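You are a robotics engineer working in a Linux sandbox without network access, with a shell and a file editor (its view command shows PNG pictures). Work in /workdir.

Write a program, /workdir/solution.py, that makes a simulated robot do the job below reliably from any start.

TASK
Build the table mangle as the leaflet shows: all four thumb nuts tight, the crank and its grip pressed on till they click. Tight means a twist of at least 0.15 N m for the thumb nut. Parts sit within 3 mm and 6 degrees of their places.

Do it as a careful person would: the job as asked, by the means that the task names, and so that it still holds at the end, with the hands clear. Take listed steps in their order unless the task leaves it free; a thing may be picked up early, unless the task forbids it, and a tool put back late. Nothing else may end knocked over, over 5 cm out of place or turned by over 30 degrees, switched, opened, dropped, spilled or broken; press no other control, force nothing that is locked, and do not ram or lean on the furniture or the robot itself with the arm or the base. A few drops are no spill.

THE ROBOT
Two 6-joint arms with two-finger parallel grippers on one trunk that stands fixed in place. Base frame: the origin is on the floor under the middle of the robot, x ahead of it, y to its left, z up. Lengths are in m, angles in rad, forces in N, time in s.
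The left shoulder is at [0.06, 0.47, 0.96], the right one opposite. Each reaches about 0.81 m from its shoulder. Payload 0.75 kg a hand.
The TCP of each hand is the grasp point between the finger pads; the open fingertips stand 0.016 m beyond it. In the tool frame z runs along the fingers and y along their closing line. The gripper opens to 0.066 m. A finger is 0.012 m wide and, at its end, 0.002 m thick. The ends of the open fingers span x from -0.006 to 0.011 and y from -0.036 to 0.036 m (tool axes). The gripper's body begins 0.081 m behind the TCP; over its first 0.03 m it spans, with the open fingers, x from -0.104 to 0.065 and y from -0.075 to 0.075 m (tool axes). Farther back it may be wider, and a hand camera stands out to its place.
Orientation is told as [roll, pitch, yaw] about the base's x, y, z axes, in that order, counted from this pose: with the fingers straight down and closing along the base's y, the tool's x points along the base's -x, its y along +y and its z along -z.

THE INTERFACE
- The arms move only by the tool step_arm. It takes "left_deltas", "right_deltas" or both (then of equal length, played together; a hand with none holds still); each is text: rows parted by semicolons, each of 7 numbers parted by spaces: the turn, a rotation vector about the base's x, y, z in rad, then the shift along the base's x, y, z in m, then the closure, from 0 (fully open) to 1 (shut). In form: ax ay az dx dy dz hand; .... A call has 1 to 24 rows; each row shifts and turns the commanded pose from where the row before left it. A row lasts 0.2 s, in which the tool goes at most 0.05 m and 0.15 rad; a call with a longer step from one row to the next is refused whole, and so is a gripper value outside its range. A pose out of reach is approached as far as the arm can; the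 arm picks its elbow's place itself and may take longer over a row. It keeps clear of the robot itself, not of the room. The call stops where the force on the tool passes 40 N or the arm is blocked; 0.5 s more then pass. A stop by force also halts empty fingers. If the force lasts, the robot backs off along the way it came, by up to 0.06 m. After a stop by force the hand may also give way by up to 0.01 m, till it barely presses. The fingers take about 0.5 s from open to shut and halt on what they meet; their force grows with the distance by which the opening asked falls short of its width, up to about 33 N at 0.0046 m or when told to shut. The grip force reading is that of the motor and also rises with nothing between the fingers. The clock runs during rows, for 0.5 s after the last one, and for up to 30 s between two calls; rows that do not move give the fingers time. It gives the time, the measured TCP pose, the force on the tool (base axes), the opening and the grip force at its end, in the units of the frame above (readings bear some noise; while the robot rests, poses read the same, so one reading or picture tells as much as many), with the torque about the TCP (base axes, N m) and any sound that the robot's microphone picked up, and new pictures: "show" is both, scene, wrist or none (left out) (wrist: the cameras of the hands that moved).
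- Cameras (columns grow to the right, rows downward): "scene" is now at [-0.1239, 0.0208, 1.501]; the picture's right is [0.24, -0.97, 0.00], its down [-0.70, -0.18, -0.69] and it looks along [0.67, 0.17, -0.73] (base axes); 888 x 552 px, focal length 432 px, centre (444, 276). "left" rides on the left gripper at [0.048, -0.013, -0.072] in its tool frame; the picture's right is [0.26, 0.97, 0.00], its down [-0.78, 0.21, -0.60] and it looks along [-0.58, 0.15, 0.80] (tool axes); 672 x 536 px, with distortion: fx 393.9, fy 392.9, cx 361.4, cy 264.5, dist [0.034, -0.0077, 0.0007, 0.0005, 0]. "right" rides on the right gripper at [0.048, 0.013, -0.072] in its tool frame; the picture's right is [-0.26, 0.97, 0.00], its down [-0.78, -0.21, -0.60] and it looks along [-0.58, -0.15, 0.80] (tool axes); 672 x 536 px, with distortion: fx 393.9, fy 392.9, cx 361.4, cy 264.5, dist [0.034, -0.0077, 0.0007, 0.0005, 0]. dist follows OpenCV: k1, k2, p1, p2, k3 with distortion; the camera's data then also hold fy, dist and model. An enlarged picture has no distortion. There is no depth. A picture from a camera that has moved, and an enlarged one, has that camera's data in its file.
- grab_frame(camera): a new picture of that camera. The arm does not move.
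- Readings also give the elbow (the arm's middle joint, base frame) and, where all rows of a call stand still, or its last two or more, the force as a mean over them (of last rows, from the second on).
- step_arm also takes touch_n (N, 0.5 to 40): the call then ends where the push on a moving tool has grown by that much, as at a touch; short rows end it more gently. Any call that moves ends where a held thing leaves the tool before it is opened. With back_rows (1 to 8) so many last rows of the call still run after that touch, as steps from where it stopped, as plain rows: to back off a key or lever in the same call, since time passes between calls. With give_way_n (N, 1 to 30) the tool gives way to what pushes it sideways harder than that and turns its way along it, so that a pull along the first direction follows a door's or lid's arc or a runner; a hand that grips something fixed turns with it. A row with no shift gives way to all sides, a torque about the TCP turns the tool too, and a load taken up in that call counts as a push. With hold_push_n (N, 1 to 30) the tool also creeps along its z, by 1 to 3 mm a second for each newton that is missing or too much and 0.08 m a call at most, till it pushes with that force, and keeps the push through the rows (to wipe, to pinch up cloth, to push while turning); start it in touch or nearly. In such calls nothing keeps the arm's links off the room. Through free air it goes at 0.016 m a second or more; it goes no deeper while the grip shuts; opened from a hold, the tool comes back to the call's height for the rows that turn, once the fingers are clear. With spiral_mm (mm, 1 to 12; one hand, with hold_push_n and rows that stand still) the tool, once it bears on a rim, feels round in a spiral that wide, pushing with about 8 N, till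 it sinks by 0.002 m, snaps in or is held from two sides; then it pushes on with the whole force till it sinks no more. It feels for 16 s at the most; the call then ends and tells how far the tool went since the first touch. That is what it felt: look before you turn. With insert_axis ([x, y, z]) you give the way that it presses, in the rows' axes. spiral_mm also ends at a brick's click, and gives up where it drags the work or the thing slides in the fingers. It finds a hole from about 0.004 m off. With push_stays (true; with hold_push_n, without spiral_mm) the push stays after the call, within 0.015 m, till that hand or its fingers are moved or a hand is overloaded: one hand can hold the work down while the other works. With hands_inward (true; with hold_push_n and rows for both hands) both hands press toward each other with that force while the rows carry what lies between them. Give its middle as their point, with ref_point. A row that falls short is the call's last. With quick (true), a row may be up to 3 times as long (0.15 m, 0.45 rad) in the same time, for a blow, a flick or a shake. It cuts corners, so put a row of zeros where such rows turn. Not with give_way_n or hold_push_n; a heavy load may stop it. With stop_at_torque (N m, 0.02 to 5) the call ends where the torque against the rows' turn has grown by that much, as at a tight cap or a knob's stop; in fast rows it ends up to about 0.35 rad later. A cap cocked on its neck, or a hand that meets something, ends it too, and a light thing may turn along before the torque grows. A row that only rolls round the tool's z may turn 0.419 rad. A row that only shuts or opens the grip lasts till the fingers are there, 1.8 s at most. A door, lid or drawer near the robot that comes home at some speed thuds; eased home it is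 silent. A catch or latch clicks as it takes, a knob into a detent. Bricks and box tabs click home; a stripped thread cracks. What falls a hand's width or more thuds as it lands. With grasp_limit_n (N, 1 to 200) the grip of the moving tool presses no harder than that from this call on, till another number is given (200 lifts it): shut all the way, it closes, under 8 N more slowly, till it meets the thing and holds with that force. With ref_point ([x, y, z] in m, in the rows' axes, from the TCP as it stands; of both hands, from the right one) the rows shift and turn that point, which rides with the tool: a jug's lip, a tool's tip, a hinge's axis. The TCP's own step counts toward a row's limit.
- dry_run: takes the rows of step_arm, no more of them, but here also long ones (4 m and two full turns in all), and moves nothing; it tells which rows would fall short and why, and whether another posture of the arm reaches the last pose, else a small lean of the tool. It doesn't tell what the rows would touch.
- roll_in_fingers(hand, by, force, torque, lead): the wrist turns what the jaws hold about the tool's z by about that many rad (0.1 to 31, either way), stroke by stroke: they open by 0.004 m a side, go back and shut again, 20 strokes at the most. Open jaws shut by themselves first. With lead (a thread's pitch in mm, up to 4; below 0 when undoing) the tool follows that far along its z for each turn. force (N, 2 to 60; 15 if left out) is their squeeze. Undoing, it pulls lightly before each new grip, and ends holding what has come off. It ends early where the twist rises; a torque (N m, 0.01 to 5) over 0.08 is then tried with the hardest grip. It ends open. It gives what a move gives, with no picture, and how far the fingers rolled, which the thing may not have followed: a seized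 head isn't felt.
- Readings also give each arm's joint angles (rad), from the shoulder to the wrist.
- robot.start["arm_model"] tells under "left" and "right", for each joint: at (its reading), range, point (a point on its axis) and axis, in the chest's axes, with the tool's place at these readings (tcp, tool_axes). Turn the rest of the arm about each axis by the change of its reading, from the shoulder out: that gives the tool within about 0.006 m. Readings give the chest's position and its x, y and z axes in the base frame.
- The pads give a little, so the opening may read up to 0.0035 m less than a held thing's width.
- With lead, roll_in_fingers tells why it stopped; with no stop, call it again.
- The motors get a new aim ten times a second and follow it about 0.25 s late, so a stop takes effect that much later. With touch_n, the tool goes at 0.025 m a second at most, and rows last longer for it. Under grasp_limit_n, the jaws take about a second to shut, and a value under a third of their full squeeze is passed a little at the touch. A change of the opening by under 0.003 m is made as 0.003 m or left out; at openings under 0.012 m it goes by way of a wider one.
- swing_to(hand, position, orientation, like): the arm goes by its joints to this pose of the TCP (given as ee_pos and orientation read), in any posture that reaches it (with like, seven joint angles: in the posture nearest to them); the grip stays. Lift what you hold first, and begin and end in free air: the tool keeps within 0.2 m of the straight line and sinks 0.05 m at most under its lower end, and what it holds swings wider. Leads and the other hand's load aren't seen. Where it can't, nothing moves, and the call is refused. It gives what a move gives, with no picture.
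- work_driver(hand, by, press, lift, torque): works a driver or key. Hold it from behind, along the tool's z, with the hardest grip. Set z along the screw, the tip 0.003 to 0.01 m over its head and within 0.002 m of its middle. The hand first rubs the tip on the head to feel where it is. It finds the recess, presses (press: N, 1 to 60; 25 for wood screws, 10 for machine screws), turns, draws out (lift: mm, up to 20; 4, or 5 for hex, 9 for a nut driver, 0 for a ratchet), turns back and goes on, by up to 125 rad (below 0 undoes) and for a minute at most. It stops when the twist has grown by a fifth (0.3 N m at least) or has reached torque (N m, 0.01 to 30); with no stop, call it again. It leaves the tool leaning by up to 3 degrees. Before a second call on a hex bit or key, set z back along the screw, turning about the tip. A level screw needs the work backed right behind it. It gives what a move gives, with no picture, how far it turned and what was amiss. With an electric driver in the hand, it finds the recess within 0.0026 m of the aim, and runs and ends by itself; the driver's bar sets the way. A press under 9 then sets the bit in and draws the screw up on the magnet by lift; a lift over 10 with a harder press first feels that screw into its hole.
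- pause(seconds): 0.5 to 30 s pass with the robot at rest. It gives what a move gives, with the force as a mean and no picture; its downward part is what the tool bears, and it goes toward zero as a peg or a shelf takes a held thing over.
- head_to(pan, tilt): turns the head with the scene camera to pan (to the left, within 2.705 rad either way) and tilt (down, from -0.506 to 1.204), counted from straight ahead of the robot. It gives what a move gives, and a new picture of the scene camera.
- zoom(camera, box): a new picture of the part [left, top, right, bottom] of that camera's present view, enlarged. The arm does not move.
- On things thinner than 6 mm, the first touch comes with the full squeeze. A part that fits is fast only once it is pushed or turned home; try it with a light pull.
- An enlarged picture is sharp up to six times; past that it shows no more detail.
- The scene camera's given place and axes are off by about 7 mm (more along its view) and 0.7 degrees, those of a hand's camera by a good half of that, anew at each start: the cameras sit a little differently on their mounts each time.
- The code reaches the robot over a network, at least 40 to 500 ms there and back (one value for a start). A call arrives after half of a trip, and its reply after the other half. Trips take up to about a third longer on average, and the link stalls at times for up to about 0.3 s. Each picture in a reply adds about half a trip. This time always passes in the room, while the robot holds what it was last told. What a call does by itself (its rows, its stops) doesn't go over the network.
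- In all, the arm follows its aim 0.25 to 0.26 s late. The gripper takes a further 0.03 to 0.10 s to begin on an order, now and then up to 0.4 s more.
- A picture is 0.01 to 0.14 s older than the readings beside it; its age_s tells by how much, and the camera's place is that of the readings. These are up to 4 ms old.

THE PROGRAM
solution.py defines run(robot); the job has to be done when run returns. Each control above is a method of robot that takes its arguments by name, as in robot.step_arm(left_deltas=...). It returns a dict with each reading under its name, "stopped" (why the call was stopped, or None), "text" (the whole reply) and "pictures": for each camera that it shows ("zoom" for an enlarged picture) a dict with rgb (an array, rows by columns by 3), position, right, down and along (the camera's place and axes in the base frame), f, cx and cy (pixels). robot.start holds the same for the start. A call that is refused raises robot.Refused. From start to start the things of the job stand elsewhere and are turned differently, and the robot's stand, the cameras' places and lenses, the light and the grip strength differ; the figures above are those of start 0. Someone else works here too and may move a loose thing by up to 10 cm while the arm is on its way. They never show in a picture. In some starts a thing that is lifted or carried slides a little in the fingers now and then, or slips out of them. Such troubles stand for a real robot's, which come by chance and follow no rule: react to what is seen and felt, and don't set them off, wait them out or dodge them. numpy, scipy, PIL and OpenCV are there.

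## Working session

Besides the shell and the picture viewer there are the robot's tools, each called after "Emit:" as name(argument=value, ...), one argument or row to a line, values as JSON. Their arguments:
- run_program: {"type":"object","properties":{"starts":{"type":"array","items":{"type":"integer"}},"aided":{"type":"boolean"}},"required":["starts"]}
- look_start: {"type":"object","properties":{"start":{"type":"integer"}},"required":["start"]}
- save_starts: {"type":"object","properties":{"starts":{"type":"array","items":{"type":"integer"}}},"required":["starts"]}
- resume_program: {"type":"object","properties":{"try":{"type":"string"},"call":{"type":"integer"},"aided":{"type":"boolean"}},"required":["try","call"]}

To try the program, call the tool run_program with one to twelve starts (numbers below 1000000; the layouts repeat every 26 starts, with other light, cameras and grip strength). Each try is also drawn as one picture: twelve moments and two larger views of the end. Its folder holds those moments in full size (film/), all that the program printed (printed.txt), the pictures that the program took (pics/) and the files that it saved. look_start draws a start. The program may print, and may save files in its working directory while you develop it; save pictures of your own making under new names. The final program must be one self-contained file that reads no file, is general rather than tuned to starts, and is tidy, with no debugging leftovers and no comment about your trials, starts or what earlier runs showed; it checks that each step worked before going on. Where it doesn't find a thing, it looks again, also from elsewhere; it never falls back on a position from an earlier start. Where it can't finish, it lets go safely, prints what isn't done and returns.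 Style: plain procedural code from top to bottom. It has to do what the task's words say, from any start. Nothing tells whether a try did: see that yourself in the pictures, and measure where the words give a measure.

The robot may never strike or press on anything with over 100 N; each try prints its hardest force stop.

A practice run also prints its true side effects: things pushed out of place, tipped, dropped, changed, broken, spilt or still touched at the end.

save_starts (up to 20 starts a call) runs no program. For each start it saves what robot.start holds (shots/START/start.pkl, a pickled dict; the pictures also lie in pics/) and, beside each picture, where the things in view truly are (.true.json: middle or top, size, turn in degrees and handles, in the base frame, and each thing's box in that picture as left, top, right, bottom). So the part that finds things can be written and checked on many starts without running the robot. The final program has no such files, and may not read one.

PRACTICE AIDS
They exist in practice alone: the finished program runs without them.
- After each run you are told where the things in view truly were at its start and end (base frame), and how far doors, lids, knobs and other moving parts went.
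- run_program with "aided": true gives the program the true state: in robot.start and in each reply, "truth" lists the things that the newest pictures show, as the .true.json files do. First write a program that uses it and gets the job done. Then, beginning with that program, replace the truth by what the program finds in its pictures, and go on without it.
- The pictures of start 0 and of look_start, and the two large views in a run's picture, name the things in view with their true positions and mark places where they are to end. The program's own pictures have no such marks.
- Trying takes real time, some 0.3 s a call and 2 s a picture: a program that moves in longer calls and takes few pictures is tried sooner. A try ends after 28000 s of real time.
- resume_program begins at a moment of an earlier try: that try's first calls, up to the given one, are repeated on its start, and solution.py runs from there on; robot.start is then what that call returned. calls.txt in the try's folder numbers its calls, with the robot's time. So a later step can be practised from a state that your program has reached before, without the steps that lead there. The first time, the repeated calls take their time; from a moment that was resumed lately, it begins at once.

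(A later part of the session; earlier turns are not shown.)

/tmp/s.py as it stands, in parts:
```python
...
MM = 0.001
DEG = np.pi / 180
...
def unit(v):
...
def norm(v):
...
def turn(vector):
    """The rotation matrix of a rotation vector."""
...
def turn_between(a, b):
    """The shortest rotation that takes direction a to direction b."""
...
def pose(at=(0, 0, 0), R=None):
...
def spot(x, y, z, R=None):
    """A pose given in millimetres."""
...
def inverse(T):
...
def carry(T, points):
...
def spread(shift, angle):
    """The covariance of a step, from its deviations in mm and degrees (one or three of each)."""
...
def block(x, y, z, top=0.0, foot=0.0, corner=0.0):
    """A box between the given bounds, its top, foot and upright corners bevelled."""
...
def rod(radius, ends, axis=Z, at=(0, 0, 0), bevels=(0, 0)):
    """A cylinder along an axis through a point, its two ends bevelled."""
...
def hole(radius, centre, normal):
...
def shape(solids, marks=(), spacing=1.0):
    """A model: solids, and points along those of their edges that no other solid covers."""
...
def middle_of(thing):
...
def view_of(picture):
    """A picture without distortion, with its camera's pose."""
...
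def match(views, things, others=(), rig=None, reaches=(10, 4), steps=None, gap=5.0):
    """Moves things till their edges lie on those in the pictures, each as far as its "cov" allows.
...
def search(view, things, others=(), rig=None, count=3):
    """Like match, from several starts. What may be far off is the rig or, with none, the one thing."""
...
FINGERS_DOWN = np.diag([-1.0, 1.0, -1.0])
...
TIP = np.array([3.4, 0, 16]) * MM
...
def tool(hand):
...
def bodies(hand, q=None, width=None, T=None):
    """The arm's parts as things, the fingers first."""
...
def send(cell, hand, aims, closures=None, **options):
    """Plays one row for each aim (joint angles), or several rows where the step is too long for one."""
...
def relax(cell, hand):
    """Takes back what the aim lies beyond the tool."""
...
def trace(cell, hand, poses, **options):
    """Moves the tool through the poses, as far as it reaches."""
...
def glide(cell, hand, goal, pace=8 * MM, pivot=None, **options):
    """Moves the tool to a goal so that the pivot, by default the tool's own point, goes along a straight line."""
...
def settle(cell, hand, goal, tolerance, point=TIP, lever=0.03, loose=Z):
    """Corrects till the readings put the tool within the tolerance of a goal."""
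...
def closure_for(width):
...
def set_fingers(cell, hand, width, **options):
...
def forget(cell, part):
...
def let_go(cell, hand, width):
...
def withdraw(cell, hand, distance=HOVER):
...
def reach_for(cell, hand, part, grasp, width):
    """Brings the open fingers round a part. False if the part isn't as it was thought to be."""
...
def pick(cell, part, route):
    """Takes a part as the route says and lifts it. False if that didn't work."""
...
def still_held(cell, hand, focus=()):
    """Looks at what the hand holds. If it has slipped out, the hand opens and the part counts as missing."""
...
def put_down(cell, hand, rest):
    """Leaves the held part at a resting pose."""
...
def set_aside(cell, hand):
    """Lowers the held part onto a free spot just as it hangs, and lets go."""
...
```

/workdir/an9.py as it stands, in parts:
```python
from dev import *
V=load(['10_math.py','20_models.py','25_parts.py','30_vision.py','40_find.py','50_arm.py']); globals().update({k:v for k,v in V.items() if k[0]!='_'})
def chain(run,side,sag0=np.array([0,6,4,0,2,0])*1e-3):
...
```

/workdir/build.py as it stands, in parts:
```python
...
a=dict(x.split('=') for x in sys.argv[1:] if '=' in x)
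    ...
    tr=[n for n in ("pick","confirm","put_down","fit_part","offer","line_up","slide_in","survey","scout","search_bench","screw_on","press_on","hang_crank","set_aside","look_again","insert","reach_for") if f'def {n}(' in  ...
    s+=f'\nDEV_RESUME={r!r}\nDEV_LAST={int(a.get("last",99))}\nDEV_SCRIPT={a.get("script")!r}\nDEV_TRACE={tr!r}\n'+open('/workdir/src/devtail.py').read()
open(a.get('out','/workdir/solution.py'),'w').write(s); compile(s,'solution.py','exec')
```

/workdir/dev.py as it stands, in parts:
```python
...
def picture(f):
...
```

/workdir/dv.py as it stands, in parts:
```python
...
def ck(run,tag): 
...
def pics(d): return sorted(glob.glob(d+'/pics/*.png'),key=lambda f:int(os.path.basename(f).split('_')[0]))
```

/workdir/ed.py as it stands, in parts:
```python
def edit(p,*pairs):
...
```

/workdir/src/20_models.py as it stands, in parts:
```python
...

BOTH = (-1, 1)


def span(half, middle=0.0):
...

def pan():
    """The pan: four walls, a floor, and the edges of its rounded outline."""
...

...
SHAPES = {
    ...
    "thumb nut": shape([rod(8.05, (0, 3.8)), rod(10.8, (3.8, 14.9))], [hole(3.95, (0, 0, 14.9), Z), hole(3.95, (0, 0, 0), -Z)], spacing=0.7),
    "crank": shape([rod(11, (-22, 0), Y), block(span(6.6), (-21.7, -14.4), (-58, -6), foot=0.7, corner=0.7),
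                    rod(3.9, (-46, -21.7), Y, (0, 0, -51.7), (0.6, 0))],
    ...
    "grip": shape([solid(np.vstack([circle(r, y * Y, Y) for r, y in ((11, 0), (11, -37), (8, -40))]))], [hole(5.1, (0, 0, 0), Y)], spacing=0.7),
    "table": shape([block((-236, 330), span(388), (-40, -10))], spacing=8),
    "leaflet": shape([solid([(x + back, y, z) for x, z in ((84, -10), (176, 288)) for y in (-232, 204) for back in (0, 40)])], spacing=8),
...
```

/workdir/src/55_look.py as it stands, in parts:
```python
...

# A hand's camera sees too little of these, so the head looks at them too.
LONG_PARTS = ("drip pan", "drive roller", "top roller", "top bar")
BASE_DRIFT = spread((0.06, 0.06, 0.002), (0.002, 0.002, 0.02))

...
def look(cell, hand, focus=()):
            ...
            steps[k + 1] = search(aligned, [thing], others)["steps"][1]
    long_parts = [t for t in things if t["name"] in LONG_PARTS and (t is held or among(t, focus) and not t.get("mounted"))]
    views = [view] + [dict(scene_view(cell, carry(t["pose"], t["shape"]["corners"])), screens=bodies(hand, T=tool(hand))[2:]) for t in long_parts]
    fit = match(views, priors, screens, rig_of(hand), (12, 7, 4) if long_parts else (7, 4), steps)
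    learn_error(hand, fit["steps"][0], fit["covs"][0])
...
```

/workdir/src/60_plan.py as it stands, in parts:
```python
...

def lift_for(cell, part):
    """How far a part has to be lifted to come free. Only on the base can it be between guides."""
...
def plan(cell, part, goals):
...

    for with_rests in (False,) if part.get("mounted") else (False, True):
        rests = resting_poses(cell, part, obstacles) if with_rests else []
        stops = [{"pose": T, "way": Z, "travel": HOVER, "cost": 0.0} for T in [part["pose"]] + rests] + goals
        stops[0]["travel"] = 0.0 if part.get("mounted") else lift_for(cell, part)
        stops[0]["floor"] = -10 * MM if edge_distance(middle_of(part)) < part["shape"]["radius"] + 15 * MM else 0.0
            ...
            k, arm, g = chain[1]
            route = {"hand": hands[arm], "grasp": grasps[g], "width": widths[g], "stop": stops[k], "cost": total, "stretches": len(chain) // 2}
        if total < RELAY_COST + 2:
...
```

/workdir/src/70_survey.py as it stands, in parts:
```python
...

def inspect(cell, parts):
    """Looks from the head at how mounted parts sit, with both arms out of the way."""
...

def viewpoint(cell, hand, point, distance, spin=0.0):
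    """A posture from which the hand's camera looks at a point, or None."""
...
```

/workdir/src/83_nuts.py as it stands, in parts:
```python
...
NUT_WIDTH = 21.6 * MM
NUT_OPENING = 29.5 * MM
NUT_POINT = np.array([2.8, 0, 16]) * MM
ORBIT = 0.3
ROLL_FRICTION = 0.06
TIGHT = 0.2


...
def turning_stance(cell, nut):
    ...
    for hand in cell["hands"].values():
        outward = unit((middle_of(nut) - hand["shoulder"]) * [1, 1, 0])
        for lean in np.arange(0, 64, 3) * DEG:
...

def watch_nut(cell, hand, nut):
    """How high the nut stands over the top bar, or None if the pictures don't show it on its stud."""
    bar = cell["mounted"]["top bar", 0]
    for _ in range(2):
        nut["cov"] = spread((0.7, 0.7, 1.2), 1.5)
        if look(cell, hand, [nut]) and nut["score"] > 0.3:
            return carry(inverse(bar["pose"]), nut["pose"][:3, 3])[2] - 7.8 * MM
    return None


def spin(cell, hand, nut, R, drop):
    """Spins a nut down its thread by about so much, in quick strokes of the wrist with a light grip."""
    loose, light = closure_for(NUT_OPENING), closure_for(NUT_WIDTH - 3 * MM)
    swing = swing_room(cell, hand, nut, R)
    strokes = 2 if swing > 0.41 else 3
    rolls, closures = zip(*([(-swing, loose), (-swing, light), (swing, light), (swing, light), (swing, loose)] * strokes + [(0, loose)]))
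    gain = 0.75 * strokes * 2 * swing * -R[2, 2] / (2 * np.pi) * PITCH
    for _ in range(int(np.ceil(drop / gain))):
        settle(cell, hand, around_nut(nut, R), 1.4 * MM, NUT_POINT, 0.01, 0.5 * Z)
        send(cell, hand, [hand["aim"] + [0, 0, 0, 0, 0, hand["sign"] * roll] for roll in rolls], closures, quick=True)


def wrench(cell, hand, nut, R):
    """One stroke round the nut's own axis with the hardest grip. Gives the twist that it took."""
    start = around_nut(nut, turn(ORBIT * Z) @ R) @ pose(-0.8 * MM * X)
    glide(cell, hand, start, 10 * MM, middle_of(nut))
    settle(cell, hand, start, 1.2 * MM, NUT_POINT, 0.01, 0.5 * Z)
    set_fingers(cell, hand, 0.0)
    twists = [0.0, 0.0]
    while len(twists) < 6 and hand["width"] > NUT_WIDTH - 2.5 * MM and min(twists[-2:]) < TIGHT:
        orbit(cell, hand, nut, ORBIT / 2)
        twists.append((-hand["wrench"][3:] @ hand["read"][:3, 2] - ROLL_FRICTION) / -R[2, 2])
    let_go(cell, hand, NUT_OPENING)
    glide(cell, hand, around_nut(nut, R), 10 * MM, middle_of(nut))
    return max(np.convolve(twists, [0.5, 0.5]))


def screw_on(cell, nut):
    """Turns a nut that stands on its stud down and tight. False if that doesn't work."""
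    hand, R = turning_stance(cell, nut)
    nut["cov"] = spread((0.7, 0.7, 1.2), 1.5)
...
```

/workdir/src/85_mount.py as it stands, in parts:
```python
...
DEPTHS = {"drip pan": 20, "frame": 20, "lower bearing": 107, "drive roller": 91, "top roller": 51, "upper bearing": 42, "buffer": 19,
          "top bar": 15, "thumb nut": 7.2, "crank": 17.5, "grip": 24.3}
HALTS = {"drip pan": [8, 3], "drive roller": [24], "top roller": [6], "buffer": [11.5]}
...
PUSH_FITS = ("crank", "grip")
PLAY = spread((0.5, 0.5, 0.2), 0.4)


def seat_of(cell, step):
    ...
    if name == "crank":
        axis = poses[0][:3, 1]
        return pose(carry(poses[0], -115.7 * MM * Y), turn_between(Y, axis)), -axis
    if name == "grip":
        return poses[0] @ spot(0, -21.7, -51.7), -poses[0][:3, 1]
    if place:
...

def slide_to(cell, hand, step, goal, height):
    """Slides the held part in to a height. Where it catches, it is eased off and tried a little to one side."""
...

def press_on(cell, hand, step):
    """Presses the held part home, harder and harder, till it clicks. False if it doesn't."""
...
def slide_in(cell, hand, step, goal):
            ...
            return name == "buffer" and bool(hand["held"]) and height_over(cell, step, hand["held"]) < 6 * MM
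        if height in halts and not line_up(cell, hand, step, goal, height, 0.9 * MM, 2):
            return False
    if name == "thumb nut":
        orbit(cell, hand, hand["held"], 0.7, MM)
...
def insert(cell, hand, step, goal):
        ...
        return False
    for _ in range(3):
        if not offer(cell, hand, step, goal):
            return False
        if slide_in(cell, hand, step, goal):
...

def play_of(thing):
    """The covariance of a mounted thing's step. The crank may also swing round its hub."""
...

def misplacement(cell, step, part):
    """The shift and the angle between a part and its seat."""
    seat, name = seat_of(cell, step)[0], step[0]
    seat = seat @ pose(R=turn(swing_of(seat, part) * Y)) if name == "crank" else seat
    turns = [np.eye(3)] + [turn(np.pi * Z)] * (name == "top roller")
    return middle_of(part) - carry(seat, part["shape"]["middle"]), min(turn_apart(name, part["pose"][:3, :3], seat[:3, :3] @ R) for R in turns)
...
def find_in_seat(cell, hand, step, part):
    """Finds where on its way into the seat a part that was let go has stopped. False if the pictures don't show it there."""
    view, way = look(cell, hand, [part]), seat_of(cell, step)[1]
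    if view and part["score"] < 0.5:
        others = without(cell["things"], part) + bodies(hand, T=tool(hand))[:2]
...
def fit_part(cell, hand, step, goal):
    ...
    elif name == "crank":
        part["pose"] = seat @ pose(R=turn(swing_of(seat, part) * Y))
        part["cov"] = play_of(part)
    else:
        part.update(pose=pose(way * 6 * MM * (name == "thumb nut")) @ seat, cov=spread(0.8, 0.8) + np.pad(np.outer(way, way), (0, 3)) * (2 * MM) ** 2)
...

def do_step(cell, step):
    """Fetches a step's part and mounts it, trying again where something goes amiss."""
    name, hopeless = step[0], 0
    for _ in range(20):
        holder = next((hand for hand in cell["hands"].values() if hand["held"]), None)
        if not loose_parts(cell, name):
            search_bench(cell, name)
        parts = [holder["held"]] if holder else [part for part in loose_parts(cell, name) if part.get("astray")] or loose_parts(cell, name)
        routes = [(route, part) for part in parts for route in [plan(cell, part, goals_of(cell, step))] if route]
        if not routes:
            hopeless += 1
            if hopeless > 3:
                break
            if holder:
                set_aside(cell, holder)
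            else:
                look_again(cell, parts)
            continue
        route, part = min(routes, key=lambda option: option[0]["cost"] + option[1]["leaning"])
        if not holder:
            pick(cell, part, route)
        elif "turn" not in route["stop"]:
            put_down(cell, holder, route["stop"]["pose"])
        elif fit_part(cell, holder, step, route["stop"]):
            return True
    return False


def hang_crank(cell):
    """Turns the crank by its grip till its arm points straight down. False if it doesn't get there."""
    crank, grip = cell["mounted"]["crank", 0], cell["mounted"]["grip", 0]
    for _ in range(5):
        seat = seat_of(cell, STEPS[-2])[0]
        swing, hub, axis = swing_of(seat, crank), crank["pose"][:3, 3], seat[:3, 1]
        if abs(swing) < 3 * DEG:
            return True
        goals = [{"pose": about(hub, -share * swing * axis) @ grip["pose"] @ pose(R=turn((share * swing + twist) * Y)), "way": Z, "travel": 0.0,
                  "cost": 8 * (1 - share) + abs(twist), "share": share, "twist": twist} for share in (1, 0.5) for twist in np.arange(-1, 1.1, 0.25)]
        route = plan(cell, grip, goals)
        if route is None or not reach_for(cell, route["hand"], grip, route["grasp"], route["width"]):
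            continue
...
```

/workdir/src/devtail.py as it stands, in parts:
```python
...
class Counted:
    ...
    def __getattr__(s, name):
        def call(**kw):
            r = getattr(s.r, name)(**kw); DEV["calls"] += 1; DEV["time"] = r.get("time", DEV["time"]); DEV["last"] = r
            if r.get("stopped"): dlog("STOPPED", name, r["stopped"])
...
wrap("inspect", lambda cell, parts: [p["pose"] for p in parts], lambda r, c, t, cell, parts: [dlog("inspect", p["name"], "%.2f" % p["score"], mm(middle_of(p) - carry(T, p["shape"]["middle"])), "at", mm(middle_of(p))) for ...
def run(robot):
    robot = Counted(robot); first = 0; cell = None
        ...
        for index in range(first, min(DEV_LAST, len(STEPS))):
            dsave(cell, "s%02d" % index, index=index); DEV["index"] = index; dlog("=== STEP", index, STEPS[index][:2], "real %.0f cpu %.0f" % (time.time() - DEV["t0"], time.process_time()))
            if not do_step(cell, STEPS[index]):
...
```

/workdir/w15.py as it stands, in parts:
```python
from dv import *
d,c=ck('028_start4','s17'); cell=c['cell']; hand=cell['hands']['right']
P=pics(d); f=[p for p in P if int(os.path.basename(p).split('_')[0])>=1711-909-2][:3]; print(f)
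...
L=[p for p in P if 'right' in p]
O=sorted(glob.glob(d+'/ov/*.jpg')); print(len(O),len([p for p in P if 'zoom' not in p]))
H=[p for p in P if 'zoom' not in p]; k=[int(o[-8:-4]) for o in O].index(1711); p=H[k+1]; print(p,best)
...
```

View /workdir/pics/m.png

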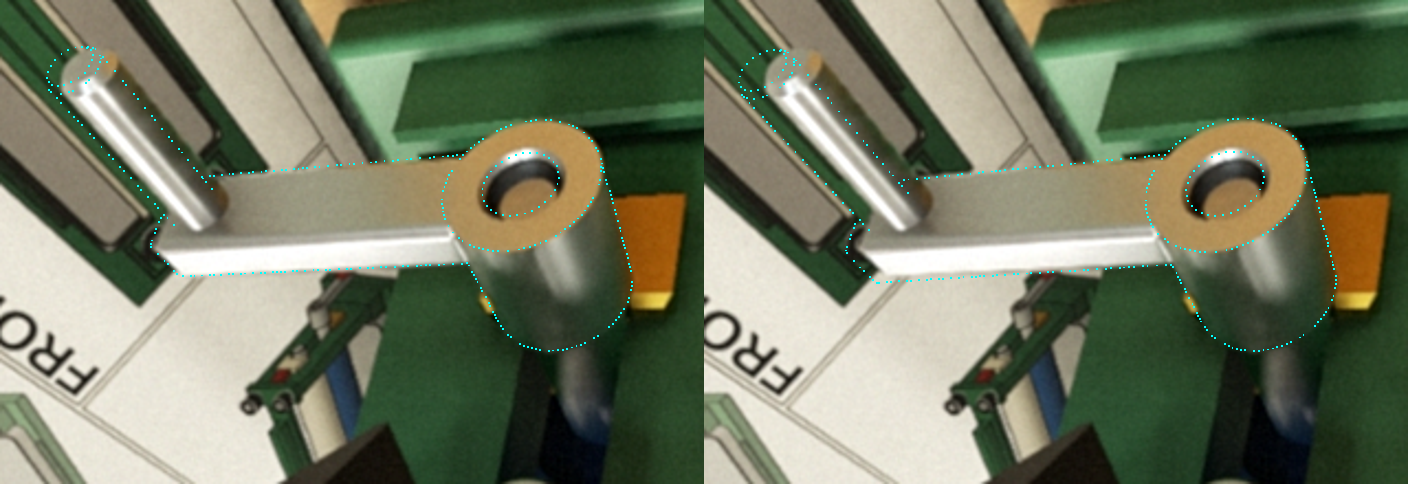

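```bash
cd /workdir && cat > /tmp/e5.py <<'EOF'
import sys; sys.path.insert(0,'/workdir')
from ed import *
edit('20_models.py',('''def pan():''','''def crank(*more):
    return shape([rod(11, (-22, 0), Y), block(span(6.6), (-21.7, -14.4), (-58, -6), foot=0.7, corner=0.7), rod(3.9, (-46, -21.7), Y, PIN * Z, (0.6, 0)), *more],
                 [hole(5.3, (0, 0, 0), Y), hole(5.3, (0, -22, 0), -Y)], spacing=0.7)


def pan():'''),
('BOTH = (-1, 1)\n','BOTH = (-1, 1)\nPIN = np.array([0, -21.7, -51.6])\n'))
between('20_models.py','    "crank": shape(','    "table":','''    "crank": crank(),
    "grip": shape([rod(11, (-40, 0), Y, bevels=(2.5, 0))], [hole(5.1, (0, 0, 0), Y)], spacing=0.7),
    "crank with grip": crank(rod(11, (-41, -1), Y, PIN, (2.5, 0))),
''')
edit('55_look.py',('''# A hand's camera sees too little of these, so the head looks at them too.
LONG_PARTS = ("drip pan", "drive roller", "top roller", "top bar")
''','''# A hand's camera sees too little of these, so the head looks at them too.
LONG_PARTS = ("drip pan", "drive roller", "top roller", "top bar")
'''),
('''    long_parts = [t for t in things if t["name"] in LONG_PARTS and (t is held or among(t, focus) and not t.get("mounted"))]
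''','''    long_parts = [t for t in things if t["name"] in LONG_PARTS and (t is held or among(t, focus) and not t.get("mounted"))
                  or t["name"] == "crank" and t.get("mounted") and among(t, focus)]
'''))
edit('60_plan.py',('for with_rests in (False,) if part.get("mounted") else (False, True):','for with_rests in (False, True):'),
('0.0 if part.get("mounted") else lift_for(cell, part)','lift_for(cell, part)'))
between('70_survey.py','def inspect(','def viewpoint(','''def mangle_view(cell, y):
    """A picture from the head of a stretch of the mangle. Where the mangle has slid as a whole, that is noted."""
    base, built = cell["mounted"]["base", 0], [thing for thing in cell["things"] if thing.get("mounted") or thing["name"] == "base"]
    view = scene_view(cell, carry(base["pose"], corners_of((-60, 60), y, (0, 150))))
    rig = {"pivot": base["pose"][:3, 3], "cov": spread((5, 5, 0.01), (0.01, 0.01, 1.5))}
    fit = search(dict(view, rides=True), fixed(built), screens_of(cell) + without(cell["things"], *built), rig)
    if fit["score"] > 0.35 and norm(fit["steps"][0] * [1, 1, 1, 0, 0, 0.1]) > 1.5 * MM:
        for thing in built:
            thing["pose"] = inverse(fit["lift"]) @ thing["pose"]
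    return view


def inspect(cell, parts):
    """Looks from the head at how parts sit in the mangle, with both arms out of the way."""
    for hand in cell["hands"].values():
        park(cell, hand)
    views = [dict(mangle_view(cell, y), rides=True) for y in ((-150, 0), (0, 115))]
    things = parts + fixed(without(cell["things"], *parts))
    fit = match(views, things, screens_of(cell), {"pivot": views[0]["pose"][:3, 3], "cov": spread(1.5, 0.1)}, (10, 6, 4))
    for part, found, score, count in zip(parts, fit["things"], fit["scores"], fit["counts"]):
        if count > 30:
            part.update(pose=found["pose"] if score > 0.28 else part["pose"], score=max(score, part["score"]))


''')
# nuts
between('83_nuts.py','def watch_nut(',None,'''def watch_nut(cell, hand, nut):
    """How high the nut stands over its seat, or None if the pictures don't show it on its stud."""
    for _ in range(2):
        nut["cov"] = spread((0.7, 0.7, 1.5), 1.5)
        if look(cell, hand, [nut]) and nut["score"] > 0.3:
            return nut["pose"][2, 3] - NUT_SEAT
    return None


def spin(cell, hand, nut, R, drop):
    """Spins a nut down its thread by about so much, in quick strokes of the wrist with a light grip."""
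    loose, light = closure_for(NUT_OPENING), closure_for(NUT_WIDTH - 3 * MM)
    swing = swing_room(cell, hand, nut, R)
    strokes = 2 if swing > 0.41 else 3
    rolls, closures = zip(*([(-swing, loose), (-swing, light), (swing, light), (swing, light), (swing, loose)] * strokes + [(0, loose)]))
    gain = strokes * 2 * swing * -R[2, 2] / (2 * np.pi) * PITCH
    for _ in range(int(drop / gain + 0.8)):
        settle(cell, hand, around_nut(nut, R), 1.8 * MM, NUT_POINT, 0.01, 0.5 * Z)
        send(cell, hand, [hand["aim"] + [0, 0, 0, 0, 0, hand["sign"] * roll] for roll in rolls], closures, quick=True)
        nut["pose"] = pose(-0.8 * min(gain, max(nut["pose"][2, 3] - NUT_SEAT, 0)) * Z) @ nut["pose"]


def wrench(cell, hand, nut, R, least):
    """One stroke round the nut's own axis with the hardest grip, of at least so many steps. Gives the twist that it took."""
    start, twist = around_nut(nut, turn(ORBIT * Z) @ R) @ pose(-0.8 * MM * X), 0.0
    glide(cell, hand, start, 10 * MM, middle_of(nut))
    settle(cell, hand, start, 1.4 * MM, NUT_POINT, 0.01, 0.5 * Z)
    set_fingers(cell, hand, 0.0)
    for count in range(4):
        if hand["width"] > NUT_WIDTH - 2.5 * MM and (count < least or twist < TIGHT):
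            orbit(cell, hand, nut, ORBIT / 2)
            twist = max(twist, (-hand["wrench"][3:] @ hand["read"][:3, 2] - ROLL_FRICTION) / -R[2, 2])
    let_go(cell, hand, NUT_OPENING)
    return twist


def screw_on(cell, nut):
    """Spins a nut that stands on its stud down till it stops, then tightens it. False if that doesn't work."""
    hand, R = turning_stance(cell, nut)
    nut["cov"] = spread((0.7, 0.7, 1.2), 1.5)
    if hand is None or not reach_for(cell, hand, nut, inverse(nut["pose"]) @ around_nut(nut, R), NUT_WIDTH):
        return False
    set_fingers(cell, hand, NUT_OPENING)
    height, stalls, tight = nut["pose"][2, 3] - NUT_SEAT, 0, False
    while not tight and stalls < 5 and height is not None:
        drop = np.clip(height, 0.8 * MM, 2 * MM)
        spin(cell, hand, nut, R, drop)
        before, height = height, watch_nut(cell, hand, nut)
        if height is not None and before - height < 0.4 * drop:
            stalls += 1
            if height < 3.5 * MM:
                first = wrench(cell, hand, nut, R, 4)
                tight = first > TIGHT / 2 and wrench(cell, hand, nut, R, 1) > TIGHT and (first > TIGHT or wrench(cell, hand, nut, R, 1) > TIGHT)
                glide(cell, hand, around_nut(nut, R), 10 * MM, middle_of(nut))
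    withdraw(cell, hand)
    nut["tight"] = tight
    return tight
''')
edit('83_nuts.py',('ROLL_FRICTION = 0.06\nTIGHT = 0.2\n','ROLL_FRICTION = 0.05\nTIGHT = 0.18\n'),('NUT_OPENING = 29.5 * MM\n','NUT_OPENING = 29.5 * MM\nNUT_SEAT = 167.3 * MM\n'))
open('/workdir/src/84_crank.py','w').write('''

# ---------------------------------------------------------------- the crank's swing

def play_of(thing):
    """The covariance of a mounted thing's step. The crank may also swing round its hub."""
    if thing["name"] != "crank":
        return 25 * BASE_DRIFT if thing["name"] == "base" else spread((0.5, 0.5, 0.2), 0.4)
    axis = thing["pose"][:3, 1]
    swing = np.r_[np.cross(axis, middle_of(thing) - thing["pose"][:3, 3]), axis] * 3 * DEG
    return spread((0.5, 1.2, 0.5), 0.5) + np.outer(swing, swing)


def crank_seat(cell):
    """The crank's pose on the drive roller, its arm hanging straight down."""
    roller_pose = cell["mounted"]["drive roller", 0]["pose"]
    return pose(carry(roller_pose, -115 * MM * Y), turn_between(Y, roller_pose[:3, 1]))


def swing_of(crank):
    return np.arctan2(crank["pose"][0, 2], crank["pose"][2, 2])


def swung(crank, angle):
    """The crank, turned on round its hub by an angle."""
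    crank = dict(crank, pose=crank["pose"] @ pose(R=turn(angle * Y)))
    return dict(crank, cov=play_of(crank))


def find_swing(cell, hand, crank):
    """Finds from the head and from a hand how the mounted crank stands, wherever it has swung to."""
    views = [dict(mangle_view(cell, (-180, -20)), screens=bodies(hand, T=tool(hand))[2:])]
    views += filter(None, [look(cell, hand)])
    others = without(cell["things"], crank) + screens_of(cell, hand) + bodies(hand, T=tool(hand))[:2]
    hanging, last = dict(crank, pose=crank_seat(cell)), swing_of(crank)
    fits = [match(views, [swung(hanging, last + angle)], others, None, (6, 4), gap=4.0) for angle in np.arange(-180, 180, 4) * DEG]
    fit = max(fits, key=lambda fit: fit["counts"][0] * (fit["score"] - 0.2) - 0.3 * fit["strain"] + 2 * np.cos(swing_of(fit["things"][0]) - last))
    crank.update(pose=fit["things"][0]["pose"], cov=fit["covs"][1] + 0.1 * play_of(fit["things"][0]), score=fit["score"])


def crank_stance(cell, crank, handle, width):
    """The hand, and the tool's poses that carry the crank's handle along its arc to the bottom."""
    obstacles, options, swing = without(cell["things"], crank) + screens_of(cell)[:3], [], swing_of(crank)
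    stages = [swung(crank, -share * swing) for share in np.linspace(0, 1, 3 + int(abs(swing) / 0.1))]
    for hand in cell["hands"].values():
        for lean in np.arange(-60, 61, 10) * DEG:
            for tilt in np.arange(0, 61, 10) * DEG:
                R = turn(lean * Y) @ turn(tilt * X) @ turn(np.pi / 2 * Z) @ FINGERS_DOWN
                poses = np.array([pose(carry(stage["pose"], handle) + R @ (4 * MM * Z - TIP), R) for stage in stages])
                options.append((posture_cost(hand, np.r_[poses, backed(poses, HOVER)], 0).max() + abs(tilt - 0.5), hand, poses))
    for cost, hand, poses in sorted(options, key=lambda option: option[0]):
        if cost < NEVER and all(room_at(hand, T, width + 10 * MM, obstacles + [stage]) > 2.5 * MM for T, stage in zip(poses, stages)):
            return hand, poses
    return None, None


def hang_crank(cell, tolerance):
    """Turns the crank by its pin, or by its grip, till its arm points straight down. False if it doesn't get there."""
    crank = cell["mounted"]["crank", 0]
    handle, width = ((PIN - 24 * Y) * MM, 22 * MM) if ("grip", 0) in cell["mounted"] else ((PIN - 15 * Y) * MM, 7.8 * MM)
    for _ in range(4):
        hand, poses = crank_stance(cell, crank, handle, width) if abs(swing_of(crank)) > tolerance else (None, None)
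        if hand is None:
            break
        crank["cov"] = play_of(crank)
        if reach_for(cell, hand, crank, inverse(crank["pose"]) @ poses[0], width):
            opening, swing, start = hand["width"], swing_of(crank), carry(crank["pose"], handle)
            set_fingers(cell, hand, width - 3 * MM)
            arc = [pose(carry(swung(crank, -share * swing)["pose"], handle) - start) @ tool(hand) for share in np.linspace(0, 1, len(poses))[1:]]
            trace(cell, hand, arc, contact=True)
            settle(cell, hand, arc[-1], 0.8 * MM, TIP, 0.005, Y)
            let_go(cell, hand, opening)
            crank.update(swung(crank, -swing))
            withdraw(cell, hand)
        find_swing(cell, hand, crank)
    return abs(swing_of(crank)) <= tolerance
''')
edit('85_mount.py',('PLAY = spread((0.5, 0.5, 0.2), 0.4)\n',''),
('''        axis = poses[0][:3, 1]
        return pose(carry(poses[0], -115.7 * MM * Y), turn_between(Y, axis)), -axis
''','''        return crank_seat(cell), -poses[0][:3, 1]
'''),
('return poses[0] @ spot(0, -21.7, -51.7), -poses[0][:3, 1]','return pose(carry(poses[0], PIN * MM), turn_between(Y, poses[0][:3, 1])), -poses[0][:3, 1]'),
('"crank": 17.5,','"crank": 18,'))
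between('85_mount.py','def slide_to(','def press_on(','''def rub(cell, hand, step, goal, height, radius):
    """Circles the held part round its aim while it bears lightly on a rim, so that it finds the mouth."""
    way, T = seat_of(cell, step)[1], aim_for(cell, hand, step, goal, height)
    shifts = [turn(way * 4 * np.pi * share) @ unit(np.cross(way, X)) * radius * min(1, 3 * share, 8 - 8 * share) for share in np.linspace(0, 1, 21)]
    trace(cell, hand, [pose(shift) @ T for shift in shifts], contact=True)


def slide_to(cell, hand, step, goal, height):
    """Slides the held part in to a height. Where it catches, it is circled, or eased off and tried a little to one side."""
    part, way = hand["held"], seat_of(cell, step)[1]
    pace = 2.5 * MM if height > (DEPTHS[step[0]] - 8) * MM or step[0] in PUSH_FITS else 5 * MM
    for attempt in range(4):
        now = height_over(cell, step, part)
        if attempt % 2:
            rub(cell, hand, step, goal, now - 2.5 * MM, (1 + 0.5 * attempt) * MM)
        elif attempt:
            goal["tries"] = goal.get("tries", 0) + 1
            goal["dither"] = turn(way * 2.4 * goal["tries"]) @ unit(np.cross(way, X)) * min(0.4 * goal["tries"], 1.2) * MM
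            glide(cell, hand, pose(way * 3 * MM) @ tool(hand), 2.5 * MM, contact=True)
            if not still_held(cell, hand, guides_of(cell, step)) or not line_up(cell, hand, step, goal, now + 2.5 * MM, 0.6 * MM, 3):
                return False
        glide(cell, hand, aim_for(cell, hand, step, goal, max(height, now - 10 * MM) - attempt * MM if attempt else height), pace, contact=True)
        if attempt and height_over(cell, step, part) < now - 6 * MM and now - 10 * MM > height:
            glide(cell, hand, aim_for(cell, hand, step, goal, height), pace, contact=True)
        relax(cell, hand)
        if not still_held(cell, hand, guides_of(cell, step)):
            return False
        in_line = off_line(cell, step, part) < (1.3 if step[0] == "thumb nut" else 4.5) * MM
        if height_over(cell, step, part) < height + 4 * MM and in_line or "snap" in cell["sounds"]:
            return True
    return False


''')
edit('85_mount.py',('''        if height in halts and not line_up(cell, hand, step, goal, height, 0.9 * MM, 2):
            return False
''','''        if name == "grip" and height > end:
            find_swing(cell, hand, cell["mounted"]["crank", 0])
            if off_line(cell, step, hand["held"]) > 4.5 * MM:
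                return False
        if height in halts and not line_up(cell, hand, step, goal, height, 0.9 * MM, 2):
            return False
'''),
('''    for _ in range(3):
        if not offer(cell, hand, step, goal):
''','''    for _ in range(2):
        if step[0] == "grip":
            find_swing(cell, hand, guides[0])
        if not offer(cell, hand, step, goal):
'''),
('''    seat = seat @ pose(R=turn(swing_of(seat, part) * Y)) if name == "crank" else seat
''','''    seat = seat @ pose(R=turn(swing_of(part) * Y)) if name == "crank" else seat
'''),
('''        part["pose"] = seat @ pose(R=turn(swing_of(seat, part) * Y))
        part["cov"] = play_of(part)
''','''        part.update(swung(dict(part, pose=seat), swing_of(part)), mounted=True)
'''),
('''    view, way = look(cell, hand, [part]), seat_of(cell, step)[1]
''','''    if part["name"] == "crank":
        find_swing(cell, hand, part)
        return part["score"] > 0.25
    view, way = look(cell, hand, [part]), seat_of(cell, step)[1]
'''))
between('85_mount.py','def play_of(','def misplacement(','')
between('85_mount.py','def do_step(',None,'''def do_step(cell, step):
    """Fetches a step's part and mounts it, trying again where something goes amiss."""
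    name, setbacks = step[0], 0
    if name == "grip":
        hang_crank(cell, 10 * DEG)
    for _ in range(24):
        holder = next((hand for hand in cell["hands"].values() if hand["held"]), None)
        if not loose_parts(cell, name):
            search_bench(cell, name)
        parts = [holder["held"]] if holder else [part for part in loose_parts(cell, name) if part.get("astray")] or loose_parts(cell, name)
        routes = [(route, part) for part in parts for route in [plan(cell, part, goals_of(cell, step))] if route]
        route, part = min(routes, key=lambda option: option[0]["cost"] + option[1]["leaning"], default=(None, None))
        if route and not holder:
            pick(cell, part, route)
        elif route and "turn" not in route["stop"]:
            put_down(cell, holder, route["stop"]["pose"])
        elif route and fit_part(cell, holder, step, route["stop"]):
            return True
        else:
            setbacks += 1
            if setbacks > 5:
                break
            if holder and holder["held"] and (not route or setbacks == 3):
                set_aside(cell, holder)
            elif not route:
                look_again(cell, parts)
    return False


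def finish(cell):
    """Hangs the crank, goes back to nuts that didn't get tight and looks the mangle over. Gives what is amiss."""
    crank, parts = cell["mounted"]["crank", 0], [cell["mounted"][step[:2]] for step in STEPS[:-1]]
    forget(cell, cell["mounted"]["grip", 0])
    crank["shape"] = SHAPES["crank with grip"]
    find_swing(cell, min(cell["hands"].values(), key=lambda hand: norm(tool(hand)[:3, 3] - middle_of(crank))), crank)
    amiss = ["the crank doesn't hang down"] * (not hang_crank(cell, 3 * DEG))
    amiss += ["a thumb nut isn't tight" for nut in parts if not nut.get("tight", True) and not screw_on(cell, nut)]
    inspect(cell, parts)
    for step, part in zip(STEPS, parts):
        shift, angle = misplacement(cell, step, part)
        amiss += ["the %s seems to sit off its place" % step[0]] * bool(norm(shift) > 3 * MM or angle > 6 * DEG)
    return amiss
''')
edit('devtail.py',('''            r = getattr(s.r, name)(**kw);''','''            if time.time() - DEV["t0"] > DEV_CAP: raise RuntimeError("time cap")
            r = getattr(s.r, name)(**kw);'''),
('def run(robot):','''def _swing(r, c, t, cell, hand, crank):
    dlog("swing %.1f -> %.1f %.2f %.1fs" % (c, swing_of(crank) / DEG, crank["score"], t), "hub", mm(crank["pose"][:3, 3]), "base", pstr(cell["mounted"]["base", 0]["pose"]))
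    draw(DEV["head"], cell["things"], screens_of(cell), "ov/%04d.jpg" % (DEV["calls"] - 1))
wrap("find_swing", lambda cell, hand, crank: swing_of(crank) / DEG, _swing)
wrap("mangle_view", None, lambda r, c, t, *a: DEV.update(head=r))
wrap("rub", None, lambda r, c, t, cell, hand, step, *a: dlog("rub", mm((inverse(seat_of(cell, step)[0]) @ hand["held"]["pose"])[:3, 3])))
def run(robot):'''),
('''            dsave(cell, "s%02d" % index, index=index);''','''            if index in DEV_SKIP: continue
            dsave(cell, "s%02d" % index, index=index);'''))
s=open('/workdir/build.py').read()
s=s.replace("DEV_TRACE={tr!r}","DEV_CAP={int(a.get(\"cap\",6500))}\\nDEV_SKIP=[{a.get(\"skip\",\"\")}]\\nDEV_TRACE={tr!r}")
open('/workdir/build.py','w').write(s)
EOF
python /tmp/e5.py && python build.py && cat > w16.py <<'EOF'
from dv import *
d,c=ck('028_start4','s17'); cell=c['cell']; hand=cell['hands']['right']; crank=cell['mounted']['crank',0]
H=[p for p in pics(d) if 'zoom' not in p]; O=[int(o[-8:-4]) for o in sorted(glob.glob(d+'/ov/*.jpg'))]
view=dict(view_of(picture(H[O.index(1711)+1])),pose=tool(hand)@hand['mount'])
others=without(cell["things"], crank) + screens_of(cell, hand) + bodies(hand, T=tool(hand))[:2]
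hanging,last=dict(crank,pose=crank_seat(cell)),swing_of(crank); t=time.time()
fits = [match([view], [swung(hanging, last + angle)], others, None, (6, 4), gap=4.0) for angle in np.arange(-180, 180, 4) * DEG]
R=sorted([(round(fit["counts"][0] * (fit["score"] - 0.2) - 0.3 * fit["strain"],1),round(swing_of(fit['things'][0])/DEG,1),round(fit['score'],2)) for fit in fits])[::-1]
print(time.time()-t,np.array(R[:8]))
sh={k:h['shoulder'].copy() for k,h in cell['hands'].items()}
for dx,dy in ((.05,0),(.15,0),(.15,-.05),(0,.15),(.05,.15),(0,-.05),(.1,.1)):
    for k,h in cell['hands'].items(): h['shoulder']=sh[k]-[dx-.05,dy,0]
    out=[]
    for sw,hd,w,shp in ((-135,15,7.8,'crank'),(-90,15,7.8,'crank'),(90,15,7.8,'crank'),(135,15,7.8,'crank'),(10,24,22,'crank with grip')):
        t=time.time(); h,poses=crank_stance(cell,swung(dict(hanging,shape=SHAPES[shp]),sw*DEG),(PIN-hd*Y)*MM,w*MM)
        out.append(h and '%s %s %.1fs'%(h['side'],np.round(poses[0][:3,2]*10),time.time()-t))
    crank['pose']=hanging['pose']; g=loose_parts(cell,'grip')[0]; r=plan(cell,g,goals_of(cell,STEPS[17]))
    print(dx,dy,out, r and (r['hand']['side'],round(float(r['cost']),1),r['stretches']))
EOF
python w16.py
```

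```text
2.109694719314575 [[ 74.4 -89.7   0.5]
 [ 53.7 -77.3   0.4]
 [ 50.4 -45.6   0.5]
 [ 46.8 -71.7   0.4]
 [ 44.9  16.3   0.5]
 [ 44.3  28.7   0.5]
 [ 44.1 -49.5   0.4]
 [ 43.9   9.1   0.5]]
0.05 0 [None, None, 'right [ 0.  6. -8.] 0.4s', 'right [ 0.  6. -8.] 0.5s', 'right [ 2.  5. -9.] 0.1s'] ('right', 0.5, 1)
0.15 0 [None, None, None, None, 'right [ 6.  3. -7.] 0.1s'] ('right', 1.4, 1)
0.15 -0.05 [None, None, None, None, 'right [ 3.  5. -8.] 0.1s'] ('right', 0.8, 1)
0 0.15 [None, None, None, None, 'left [ 8.  2. -6.] 0.1s'] ('left', 0.5, 1)
0.05 0.15 [None, None, None, None, 'left [ 8.  2. -6.] 0.1s'] ('left', 0.5, 1)
0 -0.05 [None, None, None, None, 'right [ 0.  5. -9.] 0.1s'] ('right', 0.6, 1)
0.1 0.1 [None, None, None, None, None] ('right', 6.5, 2)
```

```bash
cd /workdir && ls && wc -l src/*.py && cat build.py
```

```text
an1.py
an10.py
an11.py
an12.py
an2.py
an3.py
an4.py
an5.py
an6.py
an7.py
an8.py
an9.py
ba.pkl
ba.py
build.py
cal1.pkl
cal1.py
dev.py
dv.py
ed.py
g1.py
g2.py
g3.py
lay.py
lay2.py
lg.py
log.txt
models_par.py
mont.py
mv.py
obs6.pkl
ov.py
ov1.py
ov2.py
pics
reg.pkl
runs
shots
solution.py
src
src_bak1
st.py
start0
t1.py
t2.py
t3.py
t9.py
tri.py
w1.py
w10.py
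w11.py
w12.py
w13.py
w14.py
w15.py
w16.py
w2.py
w3.py
w4.py
w5.py
w6.py
w7.py
w8.py
w9.py
w9p.py
x1.py
x2.py
x3.py
   210 src/10_math.py
    93 src/20_models.py
    80 src/25_parts.py
   271 src/30_vision.py
   190 src/40_find.py
   278 src/50_arm.py
   122 src/55_look.py
   269 src/60_plan.py
   157 src/70_survey.py
   160 src/80_handle.py
   109 src/83_nuts.py
    76 src/84_crank.py
   290 src/85_mount.py
    18 src/99_run.py
   111 src/devtail.py
    93 src/exp.py
    35 src/explib.py
    33 src/kin0.py
  2595 total
import sys,glob,os
a=dict(x.split('=') for x in sys.argv[1:] if '=' in x)
s=''.join(open(f).read() for f in sorted(glob.glob('/workdir/src/[0-9][0-9]_*.py')))
if 'final' not in sys.argv:
    r=a.get('resume')
    if r:
        run,tag=r.split(':'); r=os.path.abspath(sorted(glob.glob(glob.glob(f'/workdir/runs/{run}*')[0]+f'/ck_*{tag}.pkl'))[-1]); print(r)
    tr=[n for n in ("pick","confirm","put_down","fit_part","offer","line_up","slide_in","survey","scout","search_bench","screw_on","press_on","hang_crank","set_aside","look_again","insert","reach_for") if f'def {n}(' in s]
    s+=f'\nDEV_RESUME={r!r}\nDEV_LAST={int(a.get("last",99))}\nDEV_SCRIPT={a.get("script")!r}\nDEV_CAP={int(a.get("cap",6500))}\nDEV_SKIP=[{a.get("skip","")}]\nDEV_TRACE={tr!r}\n'+open('/workdir/src/devtail.py').read()
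open(a.get('out','/workdir/solution.py'),'w').write(s); compile(s,'solution.py','exec')
```

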